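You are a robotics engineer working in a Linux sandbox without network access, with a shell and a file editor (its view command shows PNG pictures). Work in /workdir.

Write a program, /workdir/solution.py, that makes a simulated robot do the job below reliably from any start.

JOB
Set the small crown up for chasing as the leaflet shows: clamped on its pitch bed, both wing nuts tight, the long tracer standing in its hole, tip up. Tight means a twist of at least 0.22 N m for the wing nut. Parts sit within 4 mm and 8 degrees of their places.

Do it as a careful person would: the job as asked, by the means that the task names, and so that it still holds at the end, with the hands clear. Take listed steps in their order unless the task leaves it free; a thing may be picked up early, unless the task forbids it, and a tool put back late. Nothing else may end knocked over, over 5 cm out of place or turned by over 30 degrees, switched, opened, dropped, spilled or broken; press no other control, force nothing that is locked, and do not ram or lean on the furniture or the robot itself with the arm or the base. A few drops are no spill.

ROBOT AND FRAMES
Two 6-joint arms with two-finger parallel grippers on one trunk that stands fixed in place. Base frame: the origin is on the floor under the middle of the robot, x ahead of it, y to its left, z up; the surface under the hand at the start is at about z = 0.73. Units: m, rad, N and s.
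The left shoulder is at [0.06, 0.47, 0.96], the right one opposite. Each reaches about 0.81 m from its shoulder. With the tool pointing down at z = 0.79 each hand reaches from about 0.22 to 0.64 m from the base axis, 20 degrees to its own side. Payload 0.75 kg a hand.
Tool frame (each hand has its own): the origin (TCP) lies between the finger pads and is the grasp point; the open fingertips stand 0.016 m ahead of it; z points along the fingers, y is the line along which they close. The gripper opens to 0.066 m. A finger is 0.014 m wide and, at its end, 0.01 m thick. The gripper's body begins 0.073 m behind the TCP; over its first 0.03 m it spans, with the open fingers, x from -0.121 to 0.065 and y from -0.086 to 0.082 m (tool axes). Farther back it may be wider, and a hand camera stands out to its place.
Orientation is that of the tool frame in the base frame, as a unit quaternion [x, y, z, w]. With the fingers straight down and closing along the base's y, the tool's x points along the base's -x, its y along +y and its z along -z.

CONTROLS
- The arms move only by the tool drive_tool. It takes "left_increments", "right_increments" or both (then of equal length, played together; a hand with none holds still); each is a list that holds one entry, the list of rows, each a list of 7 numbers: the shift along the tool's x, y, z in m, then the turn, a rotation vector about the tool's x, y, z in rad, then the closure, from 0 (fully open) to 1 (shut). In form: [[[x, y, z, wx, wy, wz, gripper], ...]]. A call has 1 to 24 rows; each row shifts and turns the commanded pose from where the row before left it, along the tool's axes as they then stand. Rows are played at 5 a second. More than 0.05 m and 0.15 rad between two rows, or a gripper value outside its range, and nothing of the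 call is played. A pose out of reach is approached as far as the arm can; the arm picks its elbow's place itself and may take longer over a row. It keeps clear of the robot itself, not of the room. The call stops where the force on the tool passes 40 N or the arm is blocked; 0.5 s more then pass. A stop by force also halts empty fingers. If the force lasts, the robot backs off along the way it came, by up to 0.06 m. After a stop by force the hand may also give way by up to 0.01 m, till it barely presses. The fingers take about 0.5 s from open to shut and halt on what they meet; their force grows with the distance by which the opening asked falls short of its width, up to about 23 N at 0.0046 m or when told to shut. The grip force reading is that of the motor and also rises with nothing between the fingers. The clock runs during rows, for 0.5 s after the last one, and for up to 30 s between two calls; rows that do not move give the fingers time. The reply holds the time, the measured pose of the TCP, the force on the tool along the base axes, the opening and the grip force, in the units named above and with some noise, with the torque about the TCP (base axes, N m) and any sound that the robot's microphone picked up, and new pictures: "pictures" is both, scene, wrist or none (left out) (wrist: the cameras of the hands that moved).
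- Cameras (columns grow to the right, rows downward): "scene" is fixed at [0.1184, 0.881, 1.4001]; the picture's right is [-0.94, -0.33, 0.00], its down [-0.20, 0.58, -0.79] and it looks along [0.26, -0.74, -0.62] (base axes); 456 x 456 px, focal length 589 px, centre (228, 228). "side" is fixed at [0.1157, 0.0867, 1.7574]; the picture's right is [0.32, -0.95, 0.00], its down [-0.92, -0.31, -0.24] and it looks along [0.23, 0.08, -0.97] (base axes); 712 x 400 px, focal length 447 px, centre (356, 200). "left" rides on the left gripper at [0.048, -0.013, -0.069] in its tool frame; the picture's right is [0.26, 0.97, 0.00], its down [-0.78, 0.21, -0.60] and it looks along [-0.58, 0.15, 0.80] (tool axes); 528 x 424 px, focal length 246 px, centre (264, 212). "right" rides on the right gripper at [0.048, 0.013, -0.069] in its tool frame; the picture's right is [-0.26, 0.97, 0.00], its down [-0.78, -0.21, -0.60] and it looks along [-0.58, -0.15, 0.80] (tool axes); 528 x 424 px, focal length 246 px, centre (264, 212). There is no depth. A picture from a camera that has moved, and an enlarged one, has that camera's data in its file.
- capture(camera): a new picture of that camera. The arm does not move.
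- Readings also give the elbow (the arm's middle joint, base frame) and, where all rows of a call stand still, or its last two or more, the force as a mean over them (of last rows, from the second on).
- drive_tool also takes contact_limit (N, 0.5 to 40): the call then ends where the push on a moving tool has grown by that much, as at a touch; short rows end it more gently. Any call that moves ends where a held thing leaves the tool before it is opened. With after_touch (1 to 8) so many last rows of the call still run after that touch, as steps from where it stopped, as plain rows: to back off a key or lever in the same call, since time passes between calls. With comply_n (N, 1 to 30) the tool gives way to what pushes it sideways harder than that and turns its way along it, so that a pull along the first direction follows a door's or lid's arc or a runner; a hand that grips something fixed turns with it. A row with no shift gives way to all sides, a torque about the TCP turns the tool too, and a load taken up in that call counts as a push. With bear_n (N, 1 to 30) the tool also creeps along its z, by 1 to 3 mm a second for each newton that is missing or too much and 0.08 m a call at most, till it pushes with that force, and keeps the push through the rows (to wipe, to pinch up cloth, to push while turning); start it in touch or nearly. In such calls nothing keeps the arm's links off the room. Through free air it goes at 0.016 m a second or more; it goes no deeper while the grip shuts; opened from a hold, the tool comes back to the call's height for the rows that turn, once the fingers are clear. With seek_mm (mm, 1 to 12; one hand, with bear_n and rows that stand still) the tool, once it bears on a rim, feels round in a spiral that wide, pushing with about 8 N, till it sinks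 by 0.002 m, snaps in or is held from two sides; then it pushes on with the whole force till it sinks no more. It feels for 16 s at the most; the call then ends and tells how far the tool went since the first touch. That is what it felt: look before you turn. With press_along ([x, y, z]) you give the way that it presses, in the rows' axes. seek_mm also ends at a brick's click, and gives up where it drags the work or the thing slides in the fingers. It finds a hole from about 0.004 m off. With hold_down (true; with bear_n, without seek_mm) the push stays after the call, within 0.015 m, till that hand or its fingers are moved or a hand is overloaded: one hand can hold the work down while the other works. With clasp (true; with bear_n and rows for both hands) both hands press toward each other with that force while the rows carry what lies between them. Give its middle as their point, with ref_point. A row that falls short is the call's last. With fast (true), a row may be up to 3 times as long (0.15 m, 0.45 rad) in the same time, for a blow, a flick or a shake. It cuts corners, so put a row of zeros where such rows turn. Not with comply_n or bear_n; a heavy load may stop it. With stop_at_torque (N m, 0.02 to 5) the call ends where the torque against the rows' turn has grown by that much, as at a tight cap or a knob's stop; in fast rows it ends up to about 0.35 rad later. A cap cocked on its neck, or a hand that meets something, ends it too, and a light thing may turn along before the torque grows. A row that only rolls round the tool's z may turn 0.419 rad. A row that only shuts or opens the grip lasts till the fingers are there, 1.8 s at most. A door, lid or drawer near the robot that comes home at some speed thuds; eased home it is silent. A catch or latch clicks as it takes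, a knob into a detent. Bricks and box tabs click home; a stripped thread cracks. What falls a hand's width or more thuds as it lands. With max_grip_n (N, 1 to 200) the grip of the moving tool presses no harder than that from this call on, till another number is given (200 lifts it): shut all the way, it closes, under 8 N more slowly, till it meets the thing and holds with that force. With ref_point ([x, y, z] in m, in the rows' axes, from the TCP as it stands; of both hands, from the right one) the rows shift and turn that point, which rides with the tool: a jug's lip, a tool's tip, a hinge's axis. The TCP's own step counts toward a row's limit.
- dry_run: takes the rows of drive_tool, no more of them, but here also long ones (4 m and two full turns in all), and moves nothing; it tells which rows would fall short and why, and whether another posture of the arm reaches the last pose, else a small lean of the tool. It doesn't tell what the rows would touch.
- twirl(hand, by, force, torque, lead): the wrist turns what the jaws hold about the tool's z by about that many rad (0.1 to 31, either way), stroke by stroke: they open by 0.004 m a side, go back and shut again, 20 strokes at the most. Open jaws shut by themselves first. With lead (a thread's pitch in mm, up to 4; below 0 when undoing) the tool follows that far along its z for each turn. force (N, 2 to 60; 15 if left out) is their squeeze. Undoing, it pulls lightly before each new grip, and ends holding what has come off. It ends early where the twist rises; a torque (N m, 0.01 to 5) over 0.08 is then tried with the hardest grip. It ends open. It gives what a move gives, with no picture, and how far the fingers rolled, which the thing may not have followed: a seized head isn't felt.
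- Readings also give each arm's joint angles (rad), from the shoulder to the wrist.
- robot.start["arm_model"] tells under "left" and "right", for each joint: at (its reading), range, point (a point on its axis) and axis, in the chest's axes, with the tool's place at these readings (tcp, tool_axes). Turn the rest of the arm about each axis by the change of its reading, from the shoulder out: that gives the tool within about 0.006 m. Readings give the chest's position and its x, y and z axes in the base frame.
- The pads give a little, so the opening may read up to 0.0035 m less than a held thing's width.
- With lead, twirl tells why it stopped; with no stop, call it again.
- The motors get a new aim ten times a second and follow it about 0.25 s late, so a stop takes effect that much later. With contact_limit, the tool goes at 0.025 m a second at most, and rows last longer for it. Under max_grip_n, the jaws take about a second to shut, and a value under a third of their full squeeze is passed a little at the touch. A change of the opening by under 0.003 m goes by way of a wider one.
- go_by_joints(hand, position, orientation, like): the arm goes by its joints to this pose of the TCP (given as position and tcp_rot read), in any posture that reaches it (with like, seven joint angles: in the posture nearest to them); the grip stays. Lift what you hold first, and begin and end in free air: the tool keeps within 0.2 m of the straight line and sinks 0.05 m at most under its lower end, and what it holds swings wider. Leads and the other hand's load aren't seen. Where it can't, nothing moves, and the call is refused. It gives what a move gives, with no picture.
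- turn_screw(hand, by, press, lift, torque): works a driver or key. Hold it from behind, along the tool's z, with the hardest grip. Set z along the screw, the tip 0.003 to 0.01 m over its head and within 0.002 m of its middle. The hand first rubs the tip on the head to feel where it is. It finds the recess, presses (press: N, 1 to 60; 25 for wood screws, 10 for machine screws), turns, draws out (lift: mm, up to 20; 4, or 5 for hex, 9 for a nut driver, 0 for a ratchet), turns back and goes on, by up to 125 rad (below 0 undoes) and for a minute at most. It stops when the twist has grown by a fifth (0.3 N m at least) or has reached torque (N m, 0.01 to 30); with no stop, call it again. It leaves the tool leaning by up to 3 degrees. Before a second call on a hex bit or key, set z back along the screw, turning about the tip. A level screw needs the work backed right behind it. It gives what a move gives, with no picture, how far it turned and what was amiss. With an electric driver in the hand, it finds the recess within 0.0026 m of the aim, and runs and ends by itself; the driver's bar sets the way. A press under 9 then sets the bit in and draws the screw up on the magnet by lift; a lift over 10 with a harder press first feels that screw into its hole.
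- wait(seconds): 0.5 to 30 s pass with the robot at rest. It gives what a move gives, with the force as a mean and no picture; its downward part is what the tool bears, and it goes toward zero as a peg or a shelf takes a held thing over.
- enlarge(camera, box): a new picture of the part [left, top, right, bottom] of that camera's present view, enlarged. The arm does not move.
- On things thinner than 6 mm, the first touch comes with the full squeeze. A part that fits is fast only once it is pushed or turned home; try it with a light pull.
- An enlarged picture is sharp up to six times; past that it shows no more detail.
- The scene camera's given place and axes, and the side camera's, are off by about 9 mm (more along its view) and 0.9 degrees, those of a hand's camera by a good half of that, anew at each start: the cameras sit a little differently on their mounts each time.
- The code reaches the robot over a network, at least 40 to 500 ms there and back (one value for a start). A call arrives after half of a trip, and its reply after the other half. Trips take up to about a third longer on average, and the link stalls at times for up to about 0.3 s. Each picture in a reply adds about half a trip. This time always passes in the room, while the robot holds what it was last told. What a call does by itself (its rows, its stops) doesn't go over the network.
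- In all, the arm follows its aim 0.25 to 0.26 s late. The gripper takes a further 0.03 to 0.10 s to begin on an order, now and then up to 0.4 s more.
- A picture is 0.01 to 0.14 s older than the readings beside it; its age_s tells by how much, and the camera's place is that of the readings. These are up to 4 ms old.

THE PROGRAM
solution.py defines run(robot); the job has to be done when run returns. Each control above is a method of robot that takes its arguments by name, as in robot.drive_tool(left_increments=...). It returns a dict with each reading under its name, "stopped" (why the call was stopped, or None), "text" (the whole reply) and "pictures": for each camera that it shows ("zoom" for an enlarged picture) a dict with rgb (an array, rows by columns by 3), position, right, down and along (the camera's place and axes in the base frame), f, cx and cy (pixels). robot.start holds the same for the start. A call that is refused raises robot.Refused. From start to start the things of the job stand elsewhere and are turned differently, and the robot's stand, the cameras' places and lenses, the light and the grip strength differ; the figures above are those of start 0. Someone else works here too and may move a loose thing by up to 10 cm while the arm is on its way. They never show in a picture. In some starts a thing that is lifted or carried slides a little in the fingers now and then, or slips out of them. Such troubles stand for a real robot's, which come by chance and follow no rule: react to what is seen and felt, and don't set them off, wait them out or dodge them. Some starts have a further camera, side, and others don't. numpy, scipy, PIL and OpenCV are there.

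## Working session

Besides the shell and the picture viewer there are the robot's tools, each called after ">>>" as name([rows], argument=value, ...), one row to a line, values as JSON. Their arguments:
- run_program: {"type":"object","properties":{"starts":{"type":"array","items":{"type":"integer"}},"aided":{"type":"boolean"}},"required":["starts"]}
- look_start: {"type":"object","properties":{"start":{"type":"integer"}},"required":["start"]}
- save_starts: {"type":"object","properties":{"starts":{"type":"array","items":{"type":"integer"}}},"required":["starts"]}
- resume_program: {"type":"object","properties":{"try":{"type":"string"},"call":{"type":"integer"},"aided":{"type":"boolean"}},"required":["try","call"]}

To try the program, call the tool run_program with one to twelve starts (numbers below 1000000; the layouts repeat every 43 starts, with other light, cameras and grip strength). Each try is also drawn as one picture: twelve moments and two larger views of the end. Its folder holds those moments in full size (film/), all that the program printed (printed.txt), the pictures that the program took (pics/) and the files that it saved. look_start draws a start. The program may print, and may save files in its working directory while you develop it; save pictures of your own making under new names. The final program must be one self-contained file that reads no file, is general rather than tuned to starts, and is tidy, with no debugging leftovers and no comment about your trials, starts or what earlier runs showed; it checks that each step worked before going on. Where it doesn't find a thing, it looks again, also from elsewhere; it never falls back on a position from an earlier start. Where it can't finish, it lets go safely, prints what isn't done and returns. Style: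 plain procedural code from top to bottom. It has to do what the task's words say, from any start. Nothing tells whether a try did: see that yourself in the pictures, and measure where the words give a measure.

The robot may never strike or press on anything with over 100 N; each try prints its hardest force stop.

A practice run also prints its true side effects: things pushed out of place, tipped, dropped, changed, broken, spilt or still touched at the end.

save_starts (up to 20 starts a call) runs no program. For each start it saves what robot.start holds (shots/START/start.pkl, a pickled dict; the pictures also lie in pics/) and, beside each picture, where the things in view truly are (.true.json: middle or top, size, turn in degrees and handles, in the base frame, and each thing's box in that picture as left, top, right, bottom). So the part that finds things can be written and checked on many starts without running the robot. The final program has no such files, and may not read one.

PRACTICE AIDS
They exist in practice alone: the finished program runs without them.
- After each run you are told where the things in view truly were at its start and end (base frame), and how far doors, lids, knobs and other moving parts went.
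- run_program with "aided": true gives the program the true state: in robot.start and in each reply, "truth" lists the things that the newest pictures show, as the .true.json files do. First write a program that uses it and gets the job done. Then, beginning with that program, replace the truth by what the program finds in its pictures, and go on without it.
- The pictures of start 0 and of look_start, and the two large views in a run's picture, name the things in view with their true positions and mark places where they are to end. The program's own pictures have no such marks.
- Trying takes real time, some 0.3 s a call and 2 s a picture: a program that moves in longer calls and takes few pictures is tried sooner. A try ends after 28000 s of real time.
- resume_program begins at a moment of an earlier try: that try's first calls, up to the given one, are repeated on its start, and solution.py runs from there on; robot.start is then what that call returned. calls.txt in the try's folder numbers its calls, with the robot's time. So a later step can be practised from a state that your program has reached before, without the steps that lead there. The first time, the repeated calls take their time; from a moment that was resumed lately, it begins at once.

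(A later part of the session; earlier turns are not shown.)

View /workdir/start0/pics/000_side.png

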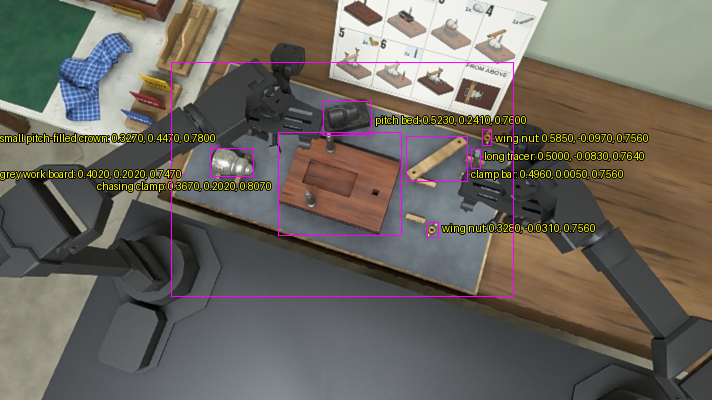

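View /workdir/start0/pics/000_scene.png

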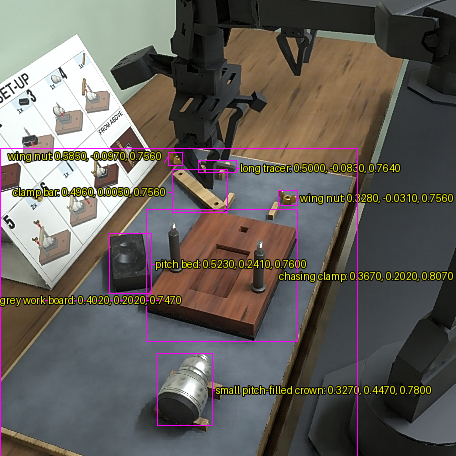

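```bash
cd /workdir && cat an42.py && ls runs | tail -12 && cat runs/032_start42/printed.txt | cut -c1-220
```

```text
from dev import *
import re
for run in sys.argv[1:]:
    L,V=load(run); out=0
    for line in open(f'runs/{run}/printed.txt'):
        m=re.match(r'#(\d+) +lower (\d+) \[([^\]]*)\]',line)
        if m:
            n,k=int(m[1]),int(m[2]); e=float(m[3].split()[2])
            if k==0: continue
            h='left' if 'left_increments' in L[n-1][1] else 'right'
            z=[L[i][2][h+'_position'][2]*1e3 for i in range(n-k-1,n)]; f=[L[i][2][h+'_force'][2] for i in range(n-k,n)]
            print(run[-3:],n,'%5.1f'%e,' '.join('%.0f/%.0f'%(a-b,c) for a,b,c in zip(z,z[1:],f))); out+=1
            if out>17: break
029_start37
030_start2
030_start23
030_start42
031_start0
031_start18
031_start3
031_start42
032_start0
032_start18
032_start3
032_start42
#46  study bed s0.71 [ 72.7 330.1  -0.6] [-0.4  0.5 58.6] T[ 0.7  0.3 -0.6] y-31.0 t0
#48  study crown s0.61 [-39.6 245.8  34.9] [  9.9  89.4 100.4] T[ 0.4  0.8 -0.1] y0.0 t90
#52  study bar s0.81 [  20.1 -189.6   11.1] [-0.2 -0.6 -0.1] T[ 0.1  0.4 -0.5] y-90.0 t0
#55  study nut s0.75 [  87.3 -367.2   -0. ] [-0.2  0.2 68.4] T[ 0.3 -0.1 -0.1] y-112.0 t0
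#58  study other nut s0.72 [ 196.2 -133.2    0.1] [ -0.5  -0.1 146.4] T[ 0.2 -0.3  0. ] y146.0 t0
#61  study tracer s0.70 [ 132.5 -285.    18. ] [-68.2  89.2 -68.3] T[-0.3 -0.  -1. ] y-90.0 t90
CK ready call 61
#61 plan bed ('left', np.int64(11), '[ 60. 210.   0.] [  0.   0. -30.]', False, 7.0) 1.7s
#65  confirm bed True s0.65 moved [0.4 0.4 0.3] [-0.  -0.  -0.4] T[ 1.1  0.6 -0.3] y-31.0 t0
#73   lower 7 [-0.9  1.1  0.2] [ 0.6  0.  -0. ] F [-4.0, 2.2, 3.3]
#76   held True s0.71 moved [-1.1  0.7 -0. ] [-0.5  0.3  0.1] gap 0.0559 at [ 69.6 331.7  37. ] [ 1.2  0.1 58.2] T[ 0.8 -0.5  0. ] y-31.0 t1
#76  put_down 
#78   held True s0.69 moved [ 0.2 -0.6 -0.8] [ 0.7  0.8 -0.8] gap 0.0559 at [ 57.4 211.7  43.6] [  0.9   1.1 -29.4] T[-2.5 -1.6  0.6] y-120.0 t1
#91   lower 12 [0.6 0.  1. ] [-0.3  0.   0. ] F [-6.8, 4.5, 12.0]
#93 plan bed ('left', np.int64(18), '[ 0.  24.5 23.7] [0. 0. 0.]', True, 5.0) 1.2s
#97  confirm bed True s0.72 moved [ 1.8  3.4 -1. ] [ 1.5  1.  -0.6] T[-0.9  1.  -1. ] y-121.0 t0
#105   lower 7 [-0.1  0.1 -0.4] [-0.2  0.3 -0. ] F [-9.3, 4.7, 4.2]
#108   held True s0.75 moved [0.2 0.8 0.4] [-0.3  1.1 -0.3] gap 0.0563 at [ 59.5 215.4  36.9] [  0.1   2.5 -30.6] T[-1.9  1.  -1.1] y-121.0 t1
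#110   sight left True [ 0.3 -0.  -0.1 -0.7  0.3 -0.6]
#110   held True s0.74 moved [ 0.8 -1.5 -0.8] [2.2 0.4 1.3] gap 0.0559 at [-3.6 25.5 65. ] [ 0.2 -1.8  0.2] T[-1.1  0.5 -0. ] y-90.0 t1
#121   lower 10 [-0.3  0.4  2.1] [-0.   0.5  0.2] F [-10.8, 11.6, 8.3]
#122   held True s0.68 moved [-0.  -0.2  0. ] [ 0.4 -0.7  0.6] gap 0.0561 at [-0.1 24.9 24.7] [ 0.6 -0.2 -0.1] T[-1.1  0.7 -0.3] y-91.0 t2
#126  confirm bed True s0.74 moved [ 0.1  0.9 -0.4] [-0.1 -0.2 -0.5] T[ 0.   1.4 -0.7] y-91.0 t0
#126 SEAT bed left t 208.9
CK bed call 126
#126 plan crown ('left', np.int64(10), '[ 0.  19.8 70.2] [-90.  90.   0.]', True, 3.0) 0.0s
#128  confirm crown True s0.56 moved [-1.5  0.9 -1.6] [ 1.3 -0.  -1.1] T[-0.1  1.7 -1.7] y0.0 t90
#136   lower 7 [0.4 1.  0.4] [ 0.2 -0.3  0.2] F [0.8, -0.5, 3.9]
#139   held True s0.47 moved [-0.5 -0.3 -0.5] [-0.3 -0.6 -0.2] gap 0.0577 at [-42.8 249.1  74.1] [ 13.5  86.7 103.1] T[-0.8  2.1 -1.9] y6.0 t90
#141   sight left True [-0.1 -0.1  0.   0.2  0.  -0. ]
#141   held True s0.54 moved [-0.1  0.1  0.2] [-0.  -0.1  0.1] gap 0.0577 at [ -1.9  18.9 112.3] [ 37.7  89.2 127.5] T[-0.9  1.9 -2.7] y-36.0 t88
#161   lower 19 [ 1.4 -1.   1.1] [-1.7 -0.3  0.4] F [-3.7, 2.5, 5.8]
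#162   held True s0.53 moved [ 0.  -0.2  0.2] [-0.2 -1.2  0. ] gap 0.0577 at [ 1.6 18.8 70.1] [-170.5   89.5  -80.1] T[-0.4  1.8 -1.9] y-37.0 t87
#165  confirm crown True s0.56 moved [ 0.7 -0.9 -0.5] [ 0.4 -0.1 -1.1] T[-0.3 -0.1 -0.3] y-1.0 t90
#165 SEAT crown left t 252.6
CK crown call 165
#165 plan bar ('right', np.int64(3), '[  0.  46. 103.] [0. 0. 0.]', True, 2.3) 0.0s
#168  confirm bar True s0.84 moved [ 1.1 -0.2 -0.2] [0.  0.  0.2] T[ 1.2  0.2 -0.7] y-90.0 t0
#176   lower 7 [-1.  -1.4 -1.2] [-0.2  0.6  0. ] F [-2.1, -1.5, 3.1]
#179   held True s0.74 moved [ 0.4  0.8 -1.1] [-1.8  0.4  0. ] gap 0.0229 at [  19.2 -191.8   52.7] [1.3 0.3 0. ] T[ 0.2  1.1 -0.9] y-90.0 t1
#181   sight right True [ 0.  -0.  -0.1  0.1  0.   0.1]
#181   held True s0.75 moved [ 0.  -0.   0.2] [-0.1  0.  -0. ] gap 0.0229 at [ -3.6  46.9 148. ] [0.1 0.4 0.2] T[ 0.4 -0.1 -0.6] y-90.0 t2
#197   lower 15 [0.3 0.1 1. ] [ 0.4 -0.   0.1] F [4.7, 8.9, 10.1]
#198   held True s0.76 moved [0.1 0.2 0.2] [-1.3  0.2  0.3] gap 0.0229 at [  0.3  46.2 102.8] [ 1.8  0.2 -0. ] T[ 0.3  0.1 -0.8] y-90.0 t1
#201  confirm bar True s0.82 moved [ 0.3 -0.6 -0.6] [-0.1 -0.1  0. ] T[ 0.3  0.4 -0.2] y-90.0 t0
#201 SEAT bar right t 295.6
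CK bar call 201
#201 plan other nut ('right', np.int64(27), '[ 68.   46.  122.5] [  0.   0. 135.]', True, 3.3) 0.0s
#204  confirm other nut True s0.61 moved [ 0.   0.1 -0.7] [0.2 0.  0.1] T[ 0.2 -0.2 -0.6] y146.0 t0
#213   lower 8 [0.9 0.3 0.2] [ 0.2 -1.  -0. ] F [2.3, 0.6, 2.7]
#217   held True s0.67 moved [-0.4  0.5  0.1] [-0.4 -0.3  0.2] gap 0.0394 at [ 193.7 -135.    41.5] [ -0.2   0.1 146.2] T[-0.3  0.  -0.6] y146.0 t1
#219   sight right False [0. 0. 0. 0. 0. 0.]
#220   held True s0.66 moved [ 0.1 -0.1  0.5] [-1.   0.8 -0.6] gap 0.0394 at [ 64.9  47.  167. ] [  0.9  -0.8 136.3] T[ 1.1 -0.  -1.1] y135.0 t1
#231   lower 10 [ 0.7 -0.   0.7] [ 0.6 -0.7 -0.2] F [11.9, 12.5, 3.4]
#233   held True s0.68 moved [ 0.5  0.2 -0.2] [0.4 0.4 0.7] gap 0.0399 at [ 68.1  45.8 122.2] [ -0.6   0.1 134. ] T[ 0.1 -0.2  0.2] y134.0 t0
#237  confirm other nut True s0.60 moved [ 0.8 -0.  -0.1] [ 0.6 -0.4 -0.7] T[ 0.8 -0.2  0.4] y134.0 t0
#237 SEAT other nut right t 333.0
CK other_nut call 237
#239     see True s0.77 [ 68.5  46.3 122.1] [  0.1  -0.1 134.4] T[0. 0. 0.] y134.0 t0
#247   lower 7 [1.2 0.2 6.8] [ 0.7 -0.6 -0.1] F [11.9, 11.5, 0.6]
#253    stroke [ 69.2  46.2 140.9] -1.52>2.89 tw 0.05 see True s0.76 [ 68.4  46.  121.5] [ -0.3  -0.2 105.5] T[ 0.   0.  -0.6] y-75.0 t0
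#261    stroke [ 67.9  46.6 133.7] -0.99>2.89 tw 0.09 see True s0.76 [ 68.7  45.8 120.9] [ -0.1   0.5 108.9] T[ 0.   0.  -0.2] y109.0 t0
#269    stroke [ 69.5  46.7 136.6] -1.00>2.89 tw 0.01 see True s0.76 [ 68.5  45.7 120. ] [ -0.3   0.1 107.1] T[ 0.   0.  -0.1] y-73.0 t0
#276    stroke [ 67.6  45.6 133. ] -1.00>2.90 tw 0.03 see True s0.76 [ 68.6  45.9 119.4] [ -0.2   0.1 103.8] T[ 0.   0.  -0.6] y104.0 t0
#282    stroke [ 67.9  46.3 131.5] -0.99>2.89 tw 0.07 see True s0.74 [ 68.4  45.7 118.9] [ -0.    0.1 103.8] T[ 0.   0.  -0.1] y-76.0 t0
#288    stroke [ 69.   47.4 130.6] -0.99>2.90 tw 0.04 see True s0.74 [ 68.3  45.9 118.3] [ -0.1   0.  104.5] T[ 0.   0.  -0.7] y104.0 t0
#295    stroke [ 66.3  46.4 129. ] -1.00>2.90 tw 0.03 see True s0.76 [ 68.6  46.1 117.8] [ -0.1  -0.  106. ] T[ 0.   0.  -0.2] y-74.0 t0
#301    stroke [ 68.3  46.5 129.8] -0.99>2.90 tw 0.05 see True s0.74 [ 68.4  46.1 117.3] [ -0.1   0.2 105. ] T[0.  0.  0.3] y105.0 t0
#308    stroke [ 68.1  46.5 128.5] -0.98>2.89 tw 0.07 see True s0.73 [ 68.5  46.2 116.7] [ -0.2  -0.1 106.5] T[ 0.   0.  -0.4] y-74.0 t0
#314    stroke [ 69.   45.5 131.8] -0.99>2.89 tw 0.08 see True s0.74 [ 68.4  46.  116. ] [ -0.1  -0.2 106.6] T[ 0.  0. -0.] y106.0 t0
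#321    stroke [ 68.5  45.9 133.1] -1.00>2.90 tw 0.04 see True s0.75 [ 68.5  46.1 115.4] [ -0.3  -0.1 105.7] T[0.  0.  0.4] y-75.0 t0
  [325 drive_tool] STOP stopped in row 21 (right hand): the torque grew by the amount asked; the commanded pose is now the measured one
#330    stroke [ 67.   45.8 129.5] -0.99>2.67 tw 0.35 see True s0.75 [ 68.5  45.9 114.8] [ -0.2   0.2 116.2] T[ 0.   0.  -0.2] y116.0 t0
#344    stroke [ 67.5  47.  131.8] -1.23>-0.41 tw 0.46 see True s0.74 [ 68.3  45.8 114.1] [ -0.2  -0.2 114.6] T[ 0.   0.  -0.9] y114.0 t0
#345 TIGHTEN other nut True t 519.1
CK tight_other_nut call 345
#345 plan nut ('right', np.int64(6), '[-68.   46.  122.5] [  0.   0. -90.]', True, 2.0) 0.0s
#349  confirm nut True s0.74 moved [-0.  -0.6  0.6] [-0.2  0.3 -0. ] T[ 0.3 -0.7  0.6] y-112.0 t0
#358   lower 8 [-0.1  0.   0.3] [-0.  -0.2 -0.2] F [0.6, -0.3, 3.5]
#362   held True s0.73 moved [-0.2  0.4  1.2] [-0.2 -0.4  0. ] gap 0.0164 at [  85.  -367.5   42.8] [ 0.5  0.3 68.1] T[ 0.1 -0.5 -1.2] y-112.0 t1
#364   sight right True [-0.2  0.1 -0.1 -0.1 -0.1  0. ]
#365   held True s0.65 moved [-0.1 -0.1  0.5] [0.  0.5 0.1] gap 0.0164 at [-73.1  45.5 166.2] [ -0.3   0.5 -89.7] T[ 1.  -0.6 -0.8] y90.0 t0
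#376   lower 10 [0.5 0.1 1.4] [0.2 0.3 0.1] F [6.4, 9.8, 12.2]
#378   held True s0.67 moved [-0.   0.1  0.2] [-0.1  0.6 -3. ] gap 0.016 at [-67.4  46.1 122.7] [ -0.2   0.8 -87. ] T[ 0.6 -0.1  0.7] y93.0 t0
#382  confirm nut True s0.67 moved [0.5 0.2 0.9] [0.2 0.  3.2] T[0.5 0.2 1.4] y93.0 t0
#382 SEAT nut right t 559.4
CK nut call 382
#384     see True s0.78 [-67.7  45.8 123.1] [-0.1 -0.1 93. ] T[0. 0. 1.] y93.0 t0
#391   lower 6 [-0.9 -2.7 -2.4] [-0.7 -0.1  0.2] F [-4.3, -6.7, -0.1]
#398    stroke [-68.9  43.3 132.6] -0.62>2.74 tw 0.12 see True s0.72 [-67.6  46.1 122.4] [ -0.2  -0.1 119.8] T[0.  0.  0.4] y-60.0 t0
#451    stroke [-66.7  46.8 136.3] -1.15>2.88 tw 0.09 see True s0.73 [-67.8  46.2 122. ] [ -0.1   0.  121.1] T[0. 0. 1.] y121.0 t0
#458    stroke [-68.   45.7 134.8] -1.03>2.89 tw 0.05 see True s0.71 [-67.6  46.3 121.2] [ -0.1   0.5 119.8] T[0.  0.  0.1] y-60.0 t0
#466    stroke [-67.5  45.2 131.9] -1.00>2.89 tw 0.02 see True s0.69 [-67.6  46.2 120.2] [ -0.1   0.7 118.6] T[0.  0.  0.1] y118.0 t0
#473    stroke [-68.1  46.  134.2] -1.01>2.89 tw 0.08 see True s0.70 [-67.5  46.2 119.5] [ -0.    0.4 122.9] T[0.  0.  0.5] y-57.0 t0
#480    stroke [-67.2  47.3 131.7] -1.13>2.90 tw 0.05 see True s0.69 [-67.6  46.5 118.9] [ -0.1   0.7 119.9] T[ 0.   0.  -0.2] y120.0 t0
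#486    stroke [-68.5  47.2 131.6] -1.00>2.89 tw 0.05 see True s0.73 [-67.6  46.1 118.1] [ -0.2   0.6 121.6] T[0.  0.  0.1] y-59.0 t0
#493    stroke [-68.7  46.5 130.7] -1.11>2.89 tw 0.08 see True s0.73 [-67.6  46.2 117.9] [ -0.2   0.3 121.9] T[ 0.   0.  -0.2] y122.0 t0
#500    stroke [-67.8  46.  130.8] -1.11>2.89 tw 0.02 see True s0.72 [-67.4  46.2 117.1] [ -0.2   0.5 122.3] T[0. 0. 0.] y-58.0 t0
#507    stroke [-68.3  45.8 129.2] -1.12>2.89 tw 0.08 see True s0.69 [-67.8  46.3 116.6] [ -0.1   0.2 121.9] T[0.  0.  0.5] y122.0 t0
#514    stroke [-67.7  46.9 130.6] -1.11>2.90 tw 0.08 see True s0.74 [-67.8  46.4 115.8] [  0.2   0.6 122.3] T[ 0.   0.  -0.3] y-58.0 t0
#521    stroke [-68.7  46.  129. ] -1.12>2.89 tw 0.04 see True s0.70 [-67.8  46.5 115.4] [  0.1   0.1 122.9] T[0.  0.  0.4] y123.0 t0
  [525 drive_tool] STOP stopped in row 10 (right hand): the torque grew by the amount asked; the commanded pose is now the measured one
#530    stroke [-68.5  45.3 129.4] -1.13>0.65 tw 0.61 see True s0.71 [-68.4  46.1 114.3] [-0.2  0.1 66.7] T[ 0.   0.  -0.7] y67.0 t0
#531 TIGHTEN nut True t 788.6
CK tight_nut call 531
#534     see True s0.72 [ 68.5  46.3 114.4] [ -0.1   0.3 114.3] T[ 0.   0.  -0.6] y114.0 t0
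#539   lower 4 [ 0.4  0.4 14.4] [ 0.6 -0.2  0.2] F [11.2, 12.5, 1.8]
#590    stroke [ 68.4  46.4 145.7] -1.19>2.83 tw 0.00 see True s0.73 [ 68.6  46.1 114.6] [ -0.2   0.1 114.3] T[ 0.   0.  -0.5] y114.0 t0
  [596 drive_tool] STOP stopped in row 5 (right hand): the torque grew by the amount asked; the commanded pose is now the measured one
  [599 drive_tool] STOP stopped in row 1 (right hand): the held thing left the tool; the commanded pose is now the measured one
#602    stroke [ 69.9  46.2 133.6] -1.18>-0.30 tw 0.40 see True s0.73 [ 67.9  45.8 114.1] [  0.2  -0.1 104.8] T[ 0.  0. -1.] y105.0 t0
#603 TIGHTEN other nut True t 872.8
CK tight_other_nut call 603
#603 plan tracer ('right', np.int64(40), '[ -90.  -270.     4.9] [-120.   90.    0.]', False, 8.3) 1.0s
#608  confirm tracer True s0.71 moved [-0.1 -0.4  0. ] [ 0.4 -0.1  0.3] T[ 0.6 -0.4 -1. ] y-90.0 t90
#618   lower 9 [ 0.3 -0.7 -0.1] [-0.  -0.5  0.1] F [1.4, 0.7, 3.7]
#622   held True s0.73 moved [-1.4  0.   0.3] [2.4 4.  0.8] gap 0.0092 at [ 130.7 -286.7   59.8] [-148.7   85.  -149.3] T[ 1.9 -0.7 -1.2] y-90.0 t91
#622  put_down 
#625   held True s0.65 moved [-0.2 -0.   0.6] [ 0.2 -0.7 -0.1] gap 0.0092 at [ -87.8 -268.3   49.5] [-28.9  89.2  90.8] T[-0.9  1.8 -1.5] y30.0 t87
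#635   lower 9 [ 0.3 -0.3  0.6] [ 0.1 -0.8 -0.3] F [2.5, 1.2, 5.6]
#637 plan tracer ('right', np.int64(57), '[  0.  -85.   58.3] [0. 0. 0.]', True, 5.8) 1.7s
#641  confirm tracer True s0.75 moved [-0.8  3.7  4.6] [ 1.5  4.5 -0.1] T[-1.9  5.9  4.5] y30.0 t90
#650   lower 8 [-0.  -0.7 -0.5] [ 0.3 -0.  -0.2] F [-3.7, -4.6, 3.4]
#654   held True s0.68 moved [-2.2  0.5  8.4] [-3.3 -3.1  2.1] gap 0.0094 at [ -88.5 -272.6   48.1] [-56.7  89.3  63.1] T[ 1.4 -0.4 -0.9] y30.0 t90
#657   sight right True [ 0.1 -0.4 -0.1 -0.4  1.3  0.6]
#658   held True s0.41 moved [-0.6  0.4 -0.6] [ 0.  -1.9 -0.8] gap 0.0094 at [ -1.2 -84.6 104.3] [-0.8  1.9  0.9] T[-0.2 -0.5 -1.5] y-89.0 t0
#671   lower 12 [-1.2 -1.5 -0.3] [-0.2 -0.  -0.1] F [-1.4, -2.3, 4.6]
#673   held FAIL s0.16 moved [0. 0. 0.] [0. 0. 0.] gap 0.0093 at [ -1.2 -86.4  57. ] [-0.2 -0.  -0.1] T[-0.2 -0.4 -1.8] y-89.0 t1
#676   sight right True [ 0.2 -0.2  0.1  0.   0.4  0.3]
#677   held True s0.38 moved [ 0.1 -0.2  0.1] [ 1.6 -0.8 -0.2] gap 0.0093 at [ -0.7 -85.3 103.4] [0.4 1.  1.6] T[-0.7 -1.3 -1.4] y-88.0 t1
#692   lower 14 [-0.4 -0.7  0. ] [-0.   0.2  0.1] F [-2.3, -5.2, 4.4]
#694   held FAIL s0.15 moved [0. 0. 0.] [0. 0. 0.] gap 0.0093 at [ -0.2 -85.7  57.3] [-0.   0.2  0.1] T[-0.2 -0.7 -0.5] y-89.0 t0
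#697   sight right True [ 0.1 -0.1  0.1  0.   0.1  0.3]
#698   held True s0.39 moved [-0.1 -0.  -0.2] [ 0.6 -1.7 -0.6] gap 0.0093 at [ -0.1 -86.1 104.5] [-0.4  1.8  0.7] T[-0.1 -1.1 -1.3] y-89.0 t0
#713   lower 14 [-1.1 -1.6  0.2] [-0.5  0.5  0. ] F [-2.9, -6.1, 5.7]
#715   held FAIL s0.17 moved [0. 0. 0.] [0. 0. 0.] gap 0.0093 at [ -0.7 -86.2  57.5] [-0.5  0.5  0. ] T[-0.7 -1.2 -0.3] y-89.0 t0
#718   sight right True [ 0.  -0.  -0.  -0.   0.1  0.2]
#719   held True s0.42 moved [-0.5  0.1 -0.2] [ 0.2 -1.6 -0. ] gap 0.0093 at [ -0.  -85.9 104.3] [0.3 1.6 0. ] T[-0.  -0.9 -0.5] y-90.0 t1
#730   lower 10 [ 2.5  0.8 17. ] [ 0.3 -0.9  0.2] F [-4.2, -5.7, 10.1]
#733   sight right True [ 0.1 -0.1  0.   0.   0.1  0.3]
#734   held True s0.49 moved [-1.1  0.5 -2.1] [-1.2 -9.  -1.1] gap 0.0093 at [ -2.1 -86.7 102. ] [-1.8  8.9 -0.7] T[-2.1 -1.7 -0.8] y-90.0 t3
#734  put_down BACK
#738   held True s0.68 moved [ 0.2 -0.5  2. ] [0.5 2.8 0.8] gap 0.0093 at [ -90.6 -267.    52.6] [ 28.3  82.8 147.4] T[ 1.3 -0.8  0.6] y29.0 t81
#748   lower 9 [ 0.3  0.6 -0.7] [ 0.2 -0.1  0.1] F [0.7, 2.1, 4.1]
#750 plan tracer ('right', np.int64(59), '[  0.  -85.   58.3] [0. 0. 0.]', True, 4.7) 2.3s
#752  confirm tracer True s0.78 moved [-2.5  6.7  0.1] [-0.   0.2 -1.8] T[-1.3  4.6  4.6] y28.0 t90
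#760   lower 7 [-0.5 -0.8  0.4] [-0.4 -0.1  0.4] F [-2.6, -4.3, 3.5]
#764   held True s0.67 moved [-1.8  1.   7.8] [-3.  -5.1  2.5] gap 0.0094 at [ -89.7 -265.5   48.8] [-155.3   88.5  -36.5] T[ 1.2 -1.3 -0.2] y28.0 t90
#767   sight right True [ 0.  -0.  -0.  -0.1  0.   0.1]
#768   held FAIL s0.27 moved [0. 0. 0.] [0. 0. 0.] gap 0.0094 at [ -0.8 -86.3 104. ] [-0.3 -0.2  0.5] T[ 0.2 -1.3 -1.8] y-89.0 t2
#768  put_down BACK
#772   held True s0.68 moved [-0.1  0.  -0.1] [-0.  -0.2 -0.2] gap 0.0094 at [ -94.1 -260.1   54.6] [ 48.1  85.2 166.4] T[ 1.8 -1.   0.6] y28.0 t85
#782   lower 9 [ 0. -1. -1.] [ 0.2  0.4 -0.1] F [-2.1, -3.2, 3.0]
#784 plan tracer ('right', np.int64(61), '[  0.  -85.   58.3] [0. 0. 0.]', True, 4.7) 1.8s
#786  confirm tracer True s0.78 moved [-3.   5.5 -0.2] [-0.1  0.1 -1.2] T[-1.3  5.1  4.5] y27.0 t90
#794   lower 7 [-0.9 -1.   0.7] [-0.4  0.1 -0.1] F [-3.3, -4.0, 3.7]
#798   held True s0.69 moved [-1.4  1.1  8.1] [-3.5 -5.2  2.8] gap 0.0093 at [ -93.  -260.    48.9] [-154.7   88.3  -37.1] T[ 1.9 -0.8 -0.1] y27.0 t90
#801   sight right True [-0.  -0.  -0.  -0.1 -0.   0. ]
#802   held FAIL s0.20 moved [0. 0. 0.] [0. 0. 0.] gap 0.0093 at [ -0.5 -86.  103.3] [-0.1  0.1  0.1] T[-0.5 -1.  -1.5] y-89.0 t2
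#802  put_down BACK
#806   held True s0.67 moved [ 0.   0.  -0.1] [ 0.3  0.1 -0.3] gap 0.0093 at [ -97.1 -253.7   55.4] [ 44.3  84.8 160.9] T[ 1.8 -1.5  0.4] y26.0 t85
#814   lower 7 [0.6 0.4 0.7] [ 0.7 -0.1  0. ] F [-1.1, 1.0, 3.6]
#816 plan tracer ('right', np.int64(56), '[  0.  -85.   58.3] [0. 0. 0.]', True, 4.8) 2.4s
#819  confirm tracer True s0.77 moved [-1.6  1.8 -5.5] [-1.5 -3.4 -1.2] T[ 0.2 -0.1 -1. ] y26.0 t90
#828   lower 8 [ 0.4 -0.2  3.7] [-0.3 -0.6  0.2] F [-5.4, -4.8, 18.2]
#832  study tracer s0.73 [ -96.9 -251.9    4.1] [-14.2  89.4 101.6] T[ 1.   0.3 -0.9] y26.0 t90
#832  TAKE FAILED tracer 0.066
#832 plan tracer ('right', np.int64(41), '[ -90.  -270.     4.9] [-120.   90.    0.]', False, 8.5) 2.2s
#835  confirm tracer True s0.66 moved [ 0.1 -0.3  0.1] [0.4 0.2 0.1] T[ 1.  -0.  -0.8] y26.0 t90
#843   lower 7 [0.9 0.2 0.7] [ 0.4 -0.4 -0.2] F [0.5, 1.7, 3.1]
#847   held True s0.70 moved [-1.7  0.4  2.4] [ 1.  -2.   0.3] gap 0.0092 at [ -97.9 -255.6   44.5] [146.6  88.6 -97.9] T[ 1.  -1.4 -3.5] y25.0 t90
#847  put_down 
#850   held True s0.63 moved [ 0.9 -0.3 -2.3] [1.9 2.2 0. ] gap 0.0092 at [ -90.9 -268.6   52.2] [ 38.5  87.  158.7] T[ 1.  -0.4 -0.8] y30.0 t89
#860   lower 9 [0.5 0.2 0.5] [ 0.  -0.4 -0.1] F [1.1, 0.2, 8.1]
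#862 plan tracer ('right', np.int64(55), '[  0.  -85.   58.3] [0. 0. 0.]', True, 5.8) 3.0s
#865  confirm tracer True s0.78 moved [-0.9  4.4  4. ] [ 2.1  3.4 -0. ] T[-1.   3.6  3.9] y30.0 t90
#874   lower 8 [ 1.   0.4 -0.3] [-0.1 -0.3 -0.1] F [-1.4, -1.5, 3.2]
#878   held True s0.66 moved [-1.8  0.6  6.3] [-0.3 -2.9  0.6] gap 0.0089 at [ -87.1 -270.1   47.6] [  69.7   88.8 -171.2] T[ 0.8 -0.9 -0.4] y29.0 t90
#881   sight right True [ 0.  -0.   0.  -0.   0.   0.1]
#882   held True s0.42 moved [-1.5  0.1 -0.5] [-0.4 -2.4 -0.7] gap 0.0089 at [ -1.  -84.9 102.8] [-1.1  2.5  0.1] T[-1.  -0.9 -1. ] y-90.0 t1
#896   lower 13 [-1.1 -1.3 -0.6] [-0.3 -0.3  0.5] F [-2.4, -5.3, 4.0]
#898   held FAIL s0.21 moved [0. 0. 0.] [0. 0. 0.] gap 0.0089 at [ -1.4 -86.   56.7] [-0.3 -0.3  0.5] T[-0.4 -1.  -2.1] y-89.0 t1
#901   sight right True [ 0.  -0.   0.  -0.   0.1  0.1]
#902   held True s0.44 moved [ 0.8  0.  -0.5] [-0.1 -1.5  0.3] gap 0.0089 at [ -1.5 -85.1 103.4] [ 0.   1.9 -0.1] T[-0.5 -1.1 -1.4] y-90.0 t1
#912   lower 9 [ 1.4  0.4 16.6] [ 0.1 -1.4 -0.1] F [-4.6, -5.1, 7.8]
#915   sight right True [-0.  -0.   0.   0.   0.   0.1]
#916   held True s0.52 moved [-0.1  0.  -0.5] [-0.4 -2.9 -0.5] gap 0.0089 at [ -1.3 -86.3 101.7] [-1.   3.2 -0.1] T[-0.2 -1.3 -1.1] y-90.0 t1
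#930   lower 13 [-1.6 -1.8  0.3] [-0.1  0.1  0.1] F [-3.9, -5.1, 7.1]
#932   held FAIL s0.21 moved [0. 0. 0.] [0. 0. 0.] gap 0.0089 at [ -1.5 -86.7  57.6] [-0.1  0.1  0.1] T[-0.5 -0.7 -1.2] y-89.0 t1
#935   sight right True [ 0.  -0.   0.  -0.   0.1  0.1]
#936   held True s0.50 moved [ 0.3 -0.   0.3] [0.4 0.3 0.6] gap 0.0089 at [  0.1 -86.4 103.3] [ 0.5 -0.3  0. ] T[ 0.1 -1.4 -0.5] y-90.0 t2
#946   lower 9 [ 1.6  0.9 18.3] [ 0.  -0.2 -0.1] F [-5.2, -8.3, 8.3]
#949   sight right True [-0.1  0.1 -0.  -0.2 -0.3 -0.3]
#950   held True s0.59 moved [-0.7  0.1 -0.5] [-0.4 -3.7 -0.4] gap 0.0089 at [  0.2 -87.1 103.5] [-0.6  3.3 -0.5] T[-0.8 -1.1 -1.3] y-90.0 t1
#959   lower 8 [ 1.6  0.5 18.1] [ 0.6 -1.4  0.7] F [-4.0, -8.1, 9.1]
#960  put_down BACK
#964   held True s0.63 moved [ 1.1 -0.2 -0.2] [0.8 2.4 0.5] gap 0.0089 at [ -92.2 -264.    54.3] [ 22.5  83.6 141.8] T[0.7 0.1 0.3] y29.0 t85
#974   lower 9 [-0.4 -0.  -0.5] [-0.1 -0.2  0.3] F [-1.4, -1.2, 3.8]
#976 plan tracer ('right', np.int64(56), '[  0.  -85.   58.3] [0. 0. 0.]', True, 4.8) 2.1s
#979  confirm tracer True s0.78 moved [-1.8 -1.4 -4.9] [-2.1 -2.1 -0.2] T[ 0.2 -0.8 -1. ] y30.0 t90
#988   lower 8 [0.4 1.4 3.9] [-0.2 -0.7  0.2] F [-5.3, -3.3, 16.3]
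#992  study tracer s0.74 [ -92.2 -266.5    3.9] [ -5.1  89.4 114.8] T[ 0.7 -0.3 -1.1] y30.0 t90
#992  TAKE FAILED tracer 0.0659
#992 plan tracer ('right', np.int64(41), '[ -90.  -270.     4.9] [-120.   90.    0.]', False, 8.5) 1.8s
#995  confirm tracer True s0.68 moved [ 0.  -0.2  0.4] [0.4 0.  0.1] T[ 0.8 -0.6 -0.7] y30.0 t90
#1003   lower 7 [0.7 0.2 0.1] [ 0.2 -0.3 -0.1] F [0.4, 1.6, 3.0]
#1007   held True s0.70 moved [-0.3  0.6  0.2] [-1.1 -0.   0.5] gap 0.0091 at [ -92.6 -268.3   47.6] [-59.2  88.2  60.2] T[ 0.3 -1.1 -1.4] y30.0 t90
#1007  put_down 
#1010   held True s0.67 moved [-0.6 -0.2  1.8] [-0.5 -1.5 -0.3] gap 0.0091 at [ -89.7 -272.5   49. ] [-164.7   88.1  -44.4] T[ 1.2 -1.3 -2. ] y30.0 t91
#1019   lower 8 [-0.3 -0.   0.7] [0.  0.7 0.1] F [-0.3, 0.2, 2.5]
#1021 plan tracer ('right', np.int64(54), '[  0.  -85.   58.3] [0. 0. 0.]', True, 5.8) 1.5s
#1024  confirm tracer True s0.71 moved [-1.1  0.8 -0.8] [ 0.6  0.2 -0. ] T[-0.2 -0.  -0.9] y30.0 t90
#1033   lower 8 [0.2 0.4 3.6] [-0.4 -0.6  0.5] F [-7.5, -1.5, 24.1]
#1037  study tracer s0.73 [ -90.8 -269.2    4.4] [-40.2  89.8  79.8] T[ 0.1  0.  -0.6] y30.0 t90
#1037  TAKE FAILED tracer 0.0662
#1037 plan tracer ('right', np.int64(41), '[ -90.  -270.     4.9] [-120.   90.    0.]', False, 8.4) 2.2s
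#1040  confirm tracer True s0.65 moved [ 0.2 -0.1 -0.2] [0.8 0.2 0.1] T[ 0.3 -0.1 -0.8] y30.0 t90
#1048   lower 7 [ 0.2  0.7 -0.2] [0.8 0.1 0.2] F [1.4, 2.1, 2.4]
#1052   held True s0.58 moved [-0.7  0.3  0.4] [ 2.4 -0.1  0.4] gap 0.0094 at [ -91.4 -270.5   47.2] [  66.1   87.8 -173.6] T[ 0.5 -1.3 -1.8] y30.0 t90
#1052  put_down 
#1055   held True s0.70 moved [ 0.3 -0.2 -0.5] [1.  0.6 0. ] gap 0.0094 at [ -89.7 -269.8   49.6] [ 55.9  89.  176. ] T[ 0.2 -0.6 -0.3] y30.0 t91
#1065   lower 9 [ 0.1 -0.6  0.6] [-0.1 -0.5 -0.3] F [-1.5, -1.4, 10.9]
#1067 plan tracer ('right', np.int64(52), '[  0.  -85.   58.3] [0. 0. 0.]', True, 5.8) 2.0s
#1071  confirm tracer True s0.72 moved [ 0.   0.2 -0.9] [ 0.7 -0.3  0.2] T[-0.1  0.3 -1. ] y30.0 t90
#1080   lower 8 [ 0.2 -0.9  3.2] [-0.5 -0.8  0.4] F [-8.8, -2.7, 28.2]
  [1081 drive_tool] STOP stopped in row 1 (right hand): the force on the tool passed its limit at 50 N (the readings are from after the stop); the commanded pose is now the measured one
#1083  TAKE FAILED tracer 0.0295
#1087  study tracer s0.75 [ -97.4 -274.8    4.2] [ 52.7  89.8 173. ] T[ 0.5 -0.6 -0.8] y30.0 t90
#1087 plan tracer ('right', np.int64(41), '[ -90.  -270.     4.9] [-120.   90.    0.]', False, 8.4) 2.6s
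#1090  confirm tracer True s0.65 moved [ 0.5 -0.   1.5] [-0.5 -0.2  0.3] T[ 1.  -0.6  0.7] y30.0 t90
#1098   lower 7 [0.4 0.1 0.5] [ 0.1 -0.2  0.1] F [1.6, 0.3, 4.1]
#1102   held True s0.72 moved [-0.3  0.3  1.6] [3.  1.9 0.5] gap 0.0092 at [-100.  -276.4   48.2] [  69.1   85.7 -170.8] T[-0.1 -0.2 -0.8] y30.0 t90
#1102  put_down 
#1105   held True s0.71 moved [ 0.  -0.1  0. ] [ 0.3  0.1 -0. ] gap 0.0092 at [ -89.  -269.5   50.8] [  90.4   89.8 -149.6] T[ 0.9 -0.3 -1.2] y30.0 t91
#1114   lower 8 [0.1 0.5 0.6] [ 0.5 -0.5  0.1] F [0.6, 0.9, 5.9]
#1116 plan tracer ('right', np.int64(52), '[  0.  -85.   58.3] [0. 0. 0.]', True, 5.8) 1.6s
#1119  confirm tracer True s0.71 moved [-0.2  1.2 -0.8] [ 0.6 -0.5  0.2] T[-0.3  0.3 -0.9] y30.0 t90
#1128   lower 8 [0.4 0.2 3.3] [-0.1 -0.6  0.3] F [-3.2, -1.6, 20.5]
#1132   held True s0.63 moved [1.  0.5 0.5] [ 0.2 -0.7  0.7] gap 0.009 at [ -97.1 -278.2   46.4] [  9.5  89.1 128.6] T[-0.2 -0.  -0.6] y29.0 t90
#1134   sight right False [0. 0. 0. 0. 0. 0.]
#1135   held True s0.73 moved [0.  0.1 0.2] [0.8 0.3 0.4] gap 0.009 at [ -0.1 -85.9 103. ] [ 0.1  0.6 -0.7] T[0.9 0.1 0.2] y-89.0 t1
#1153   lower 17 [2.7 1.1 1. ] [ 0.5 -1.5  0. ] F [-4.8, -7.3, 13.4]
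#1155   held True s0.74 moved [ 1.5  0.1 -1.9] [ 1.   2.8 -0.1] gap 0.009 at [ -0.9 -84.3  57.9] [-0.1  1.3 -0.8] T[-1.9  0.7  0.1] y-89.0 t0
#1158  confirm tracer True s0.70 moved [-0.2  0.3 -0.2] [-0.2  0.3 -1.8] T[-0.2  0.3  0.3] y-89.0 t0
#1158 SEAT tracer right t 1586.0
CK tracer call 1158
RESULT None calls 1159 t 1591.9
```

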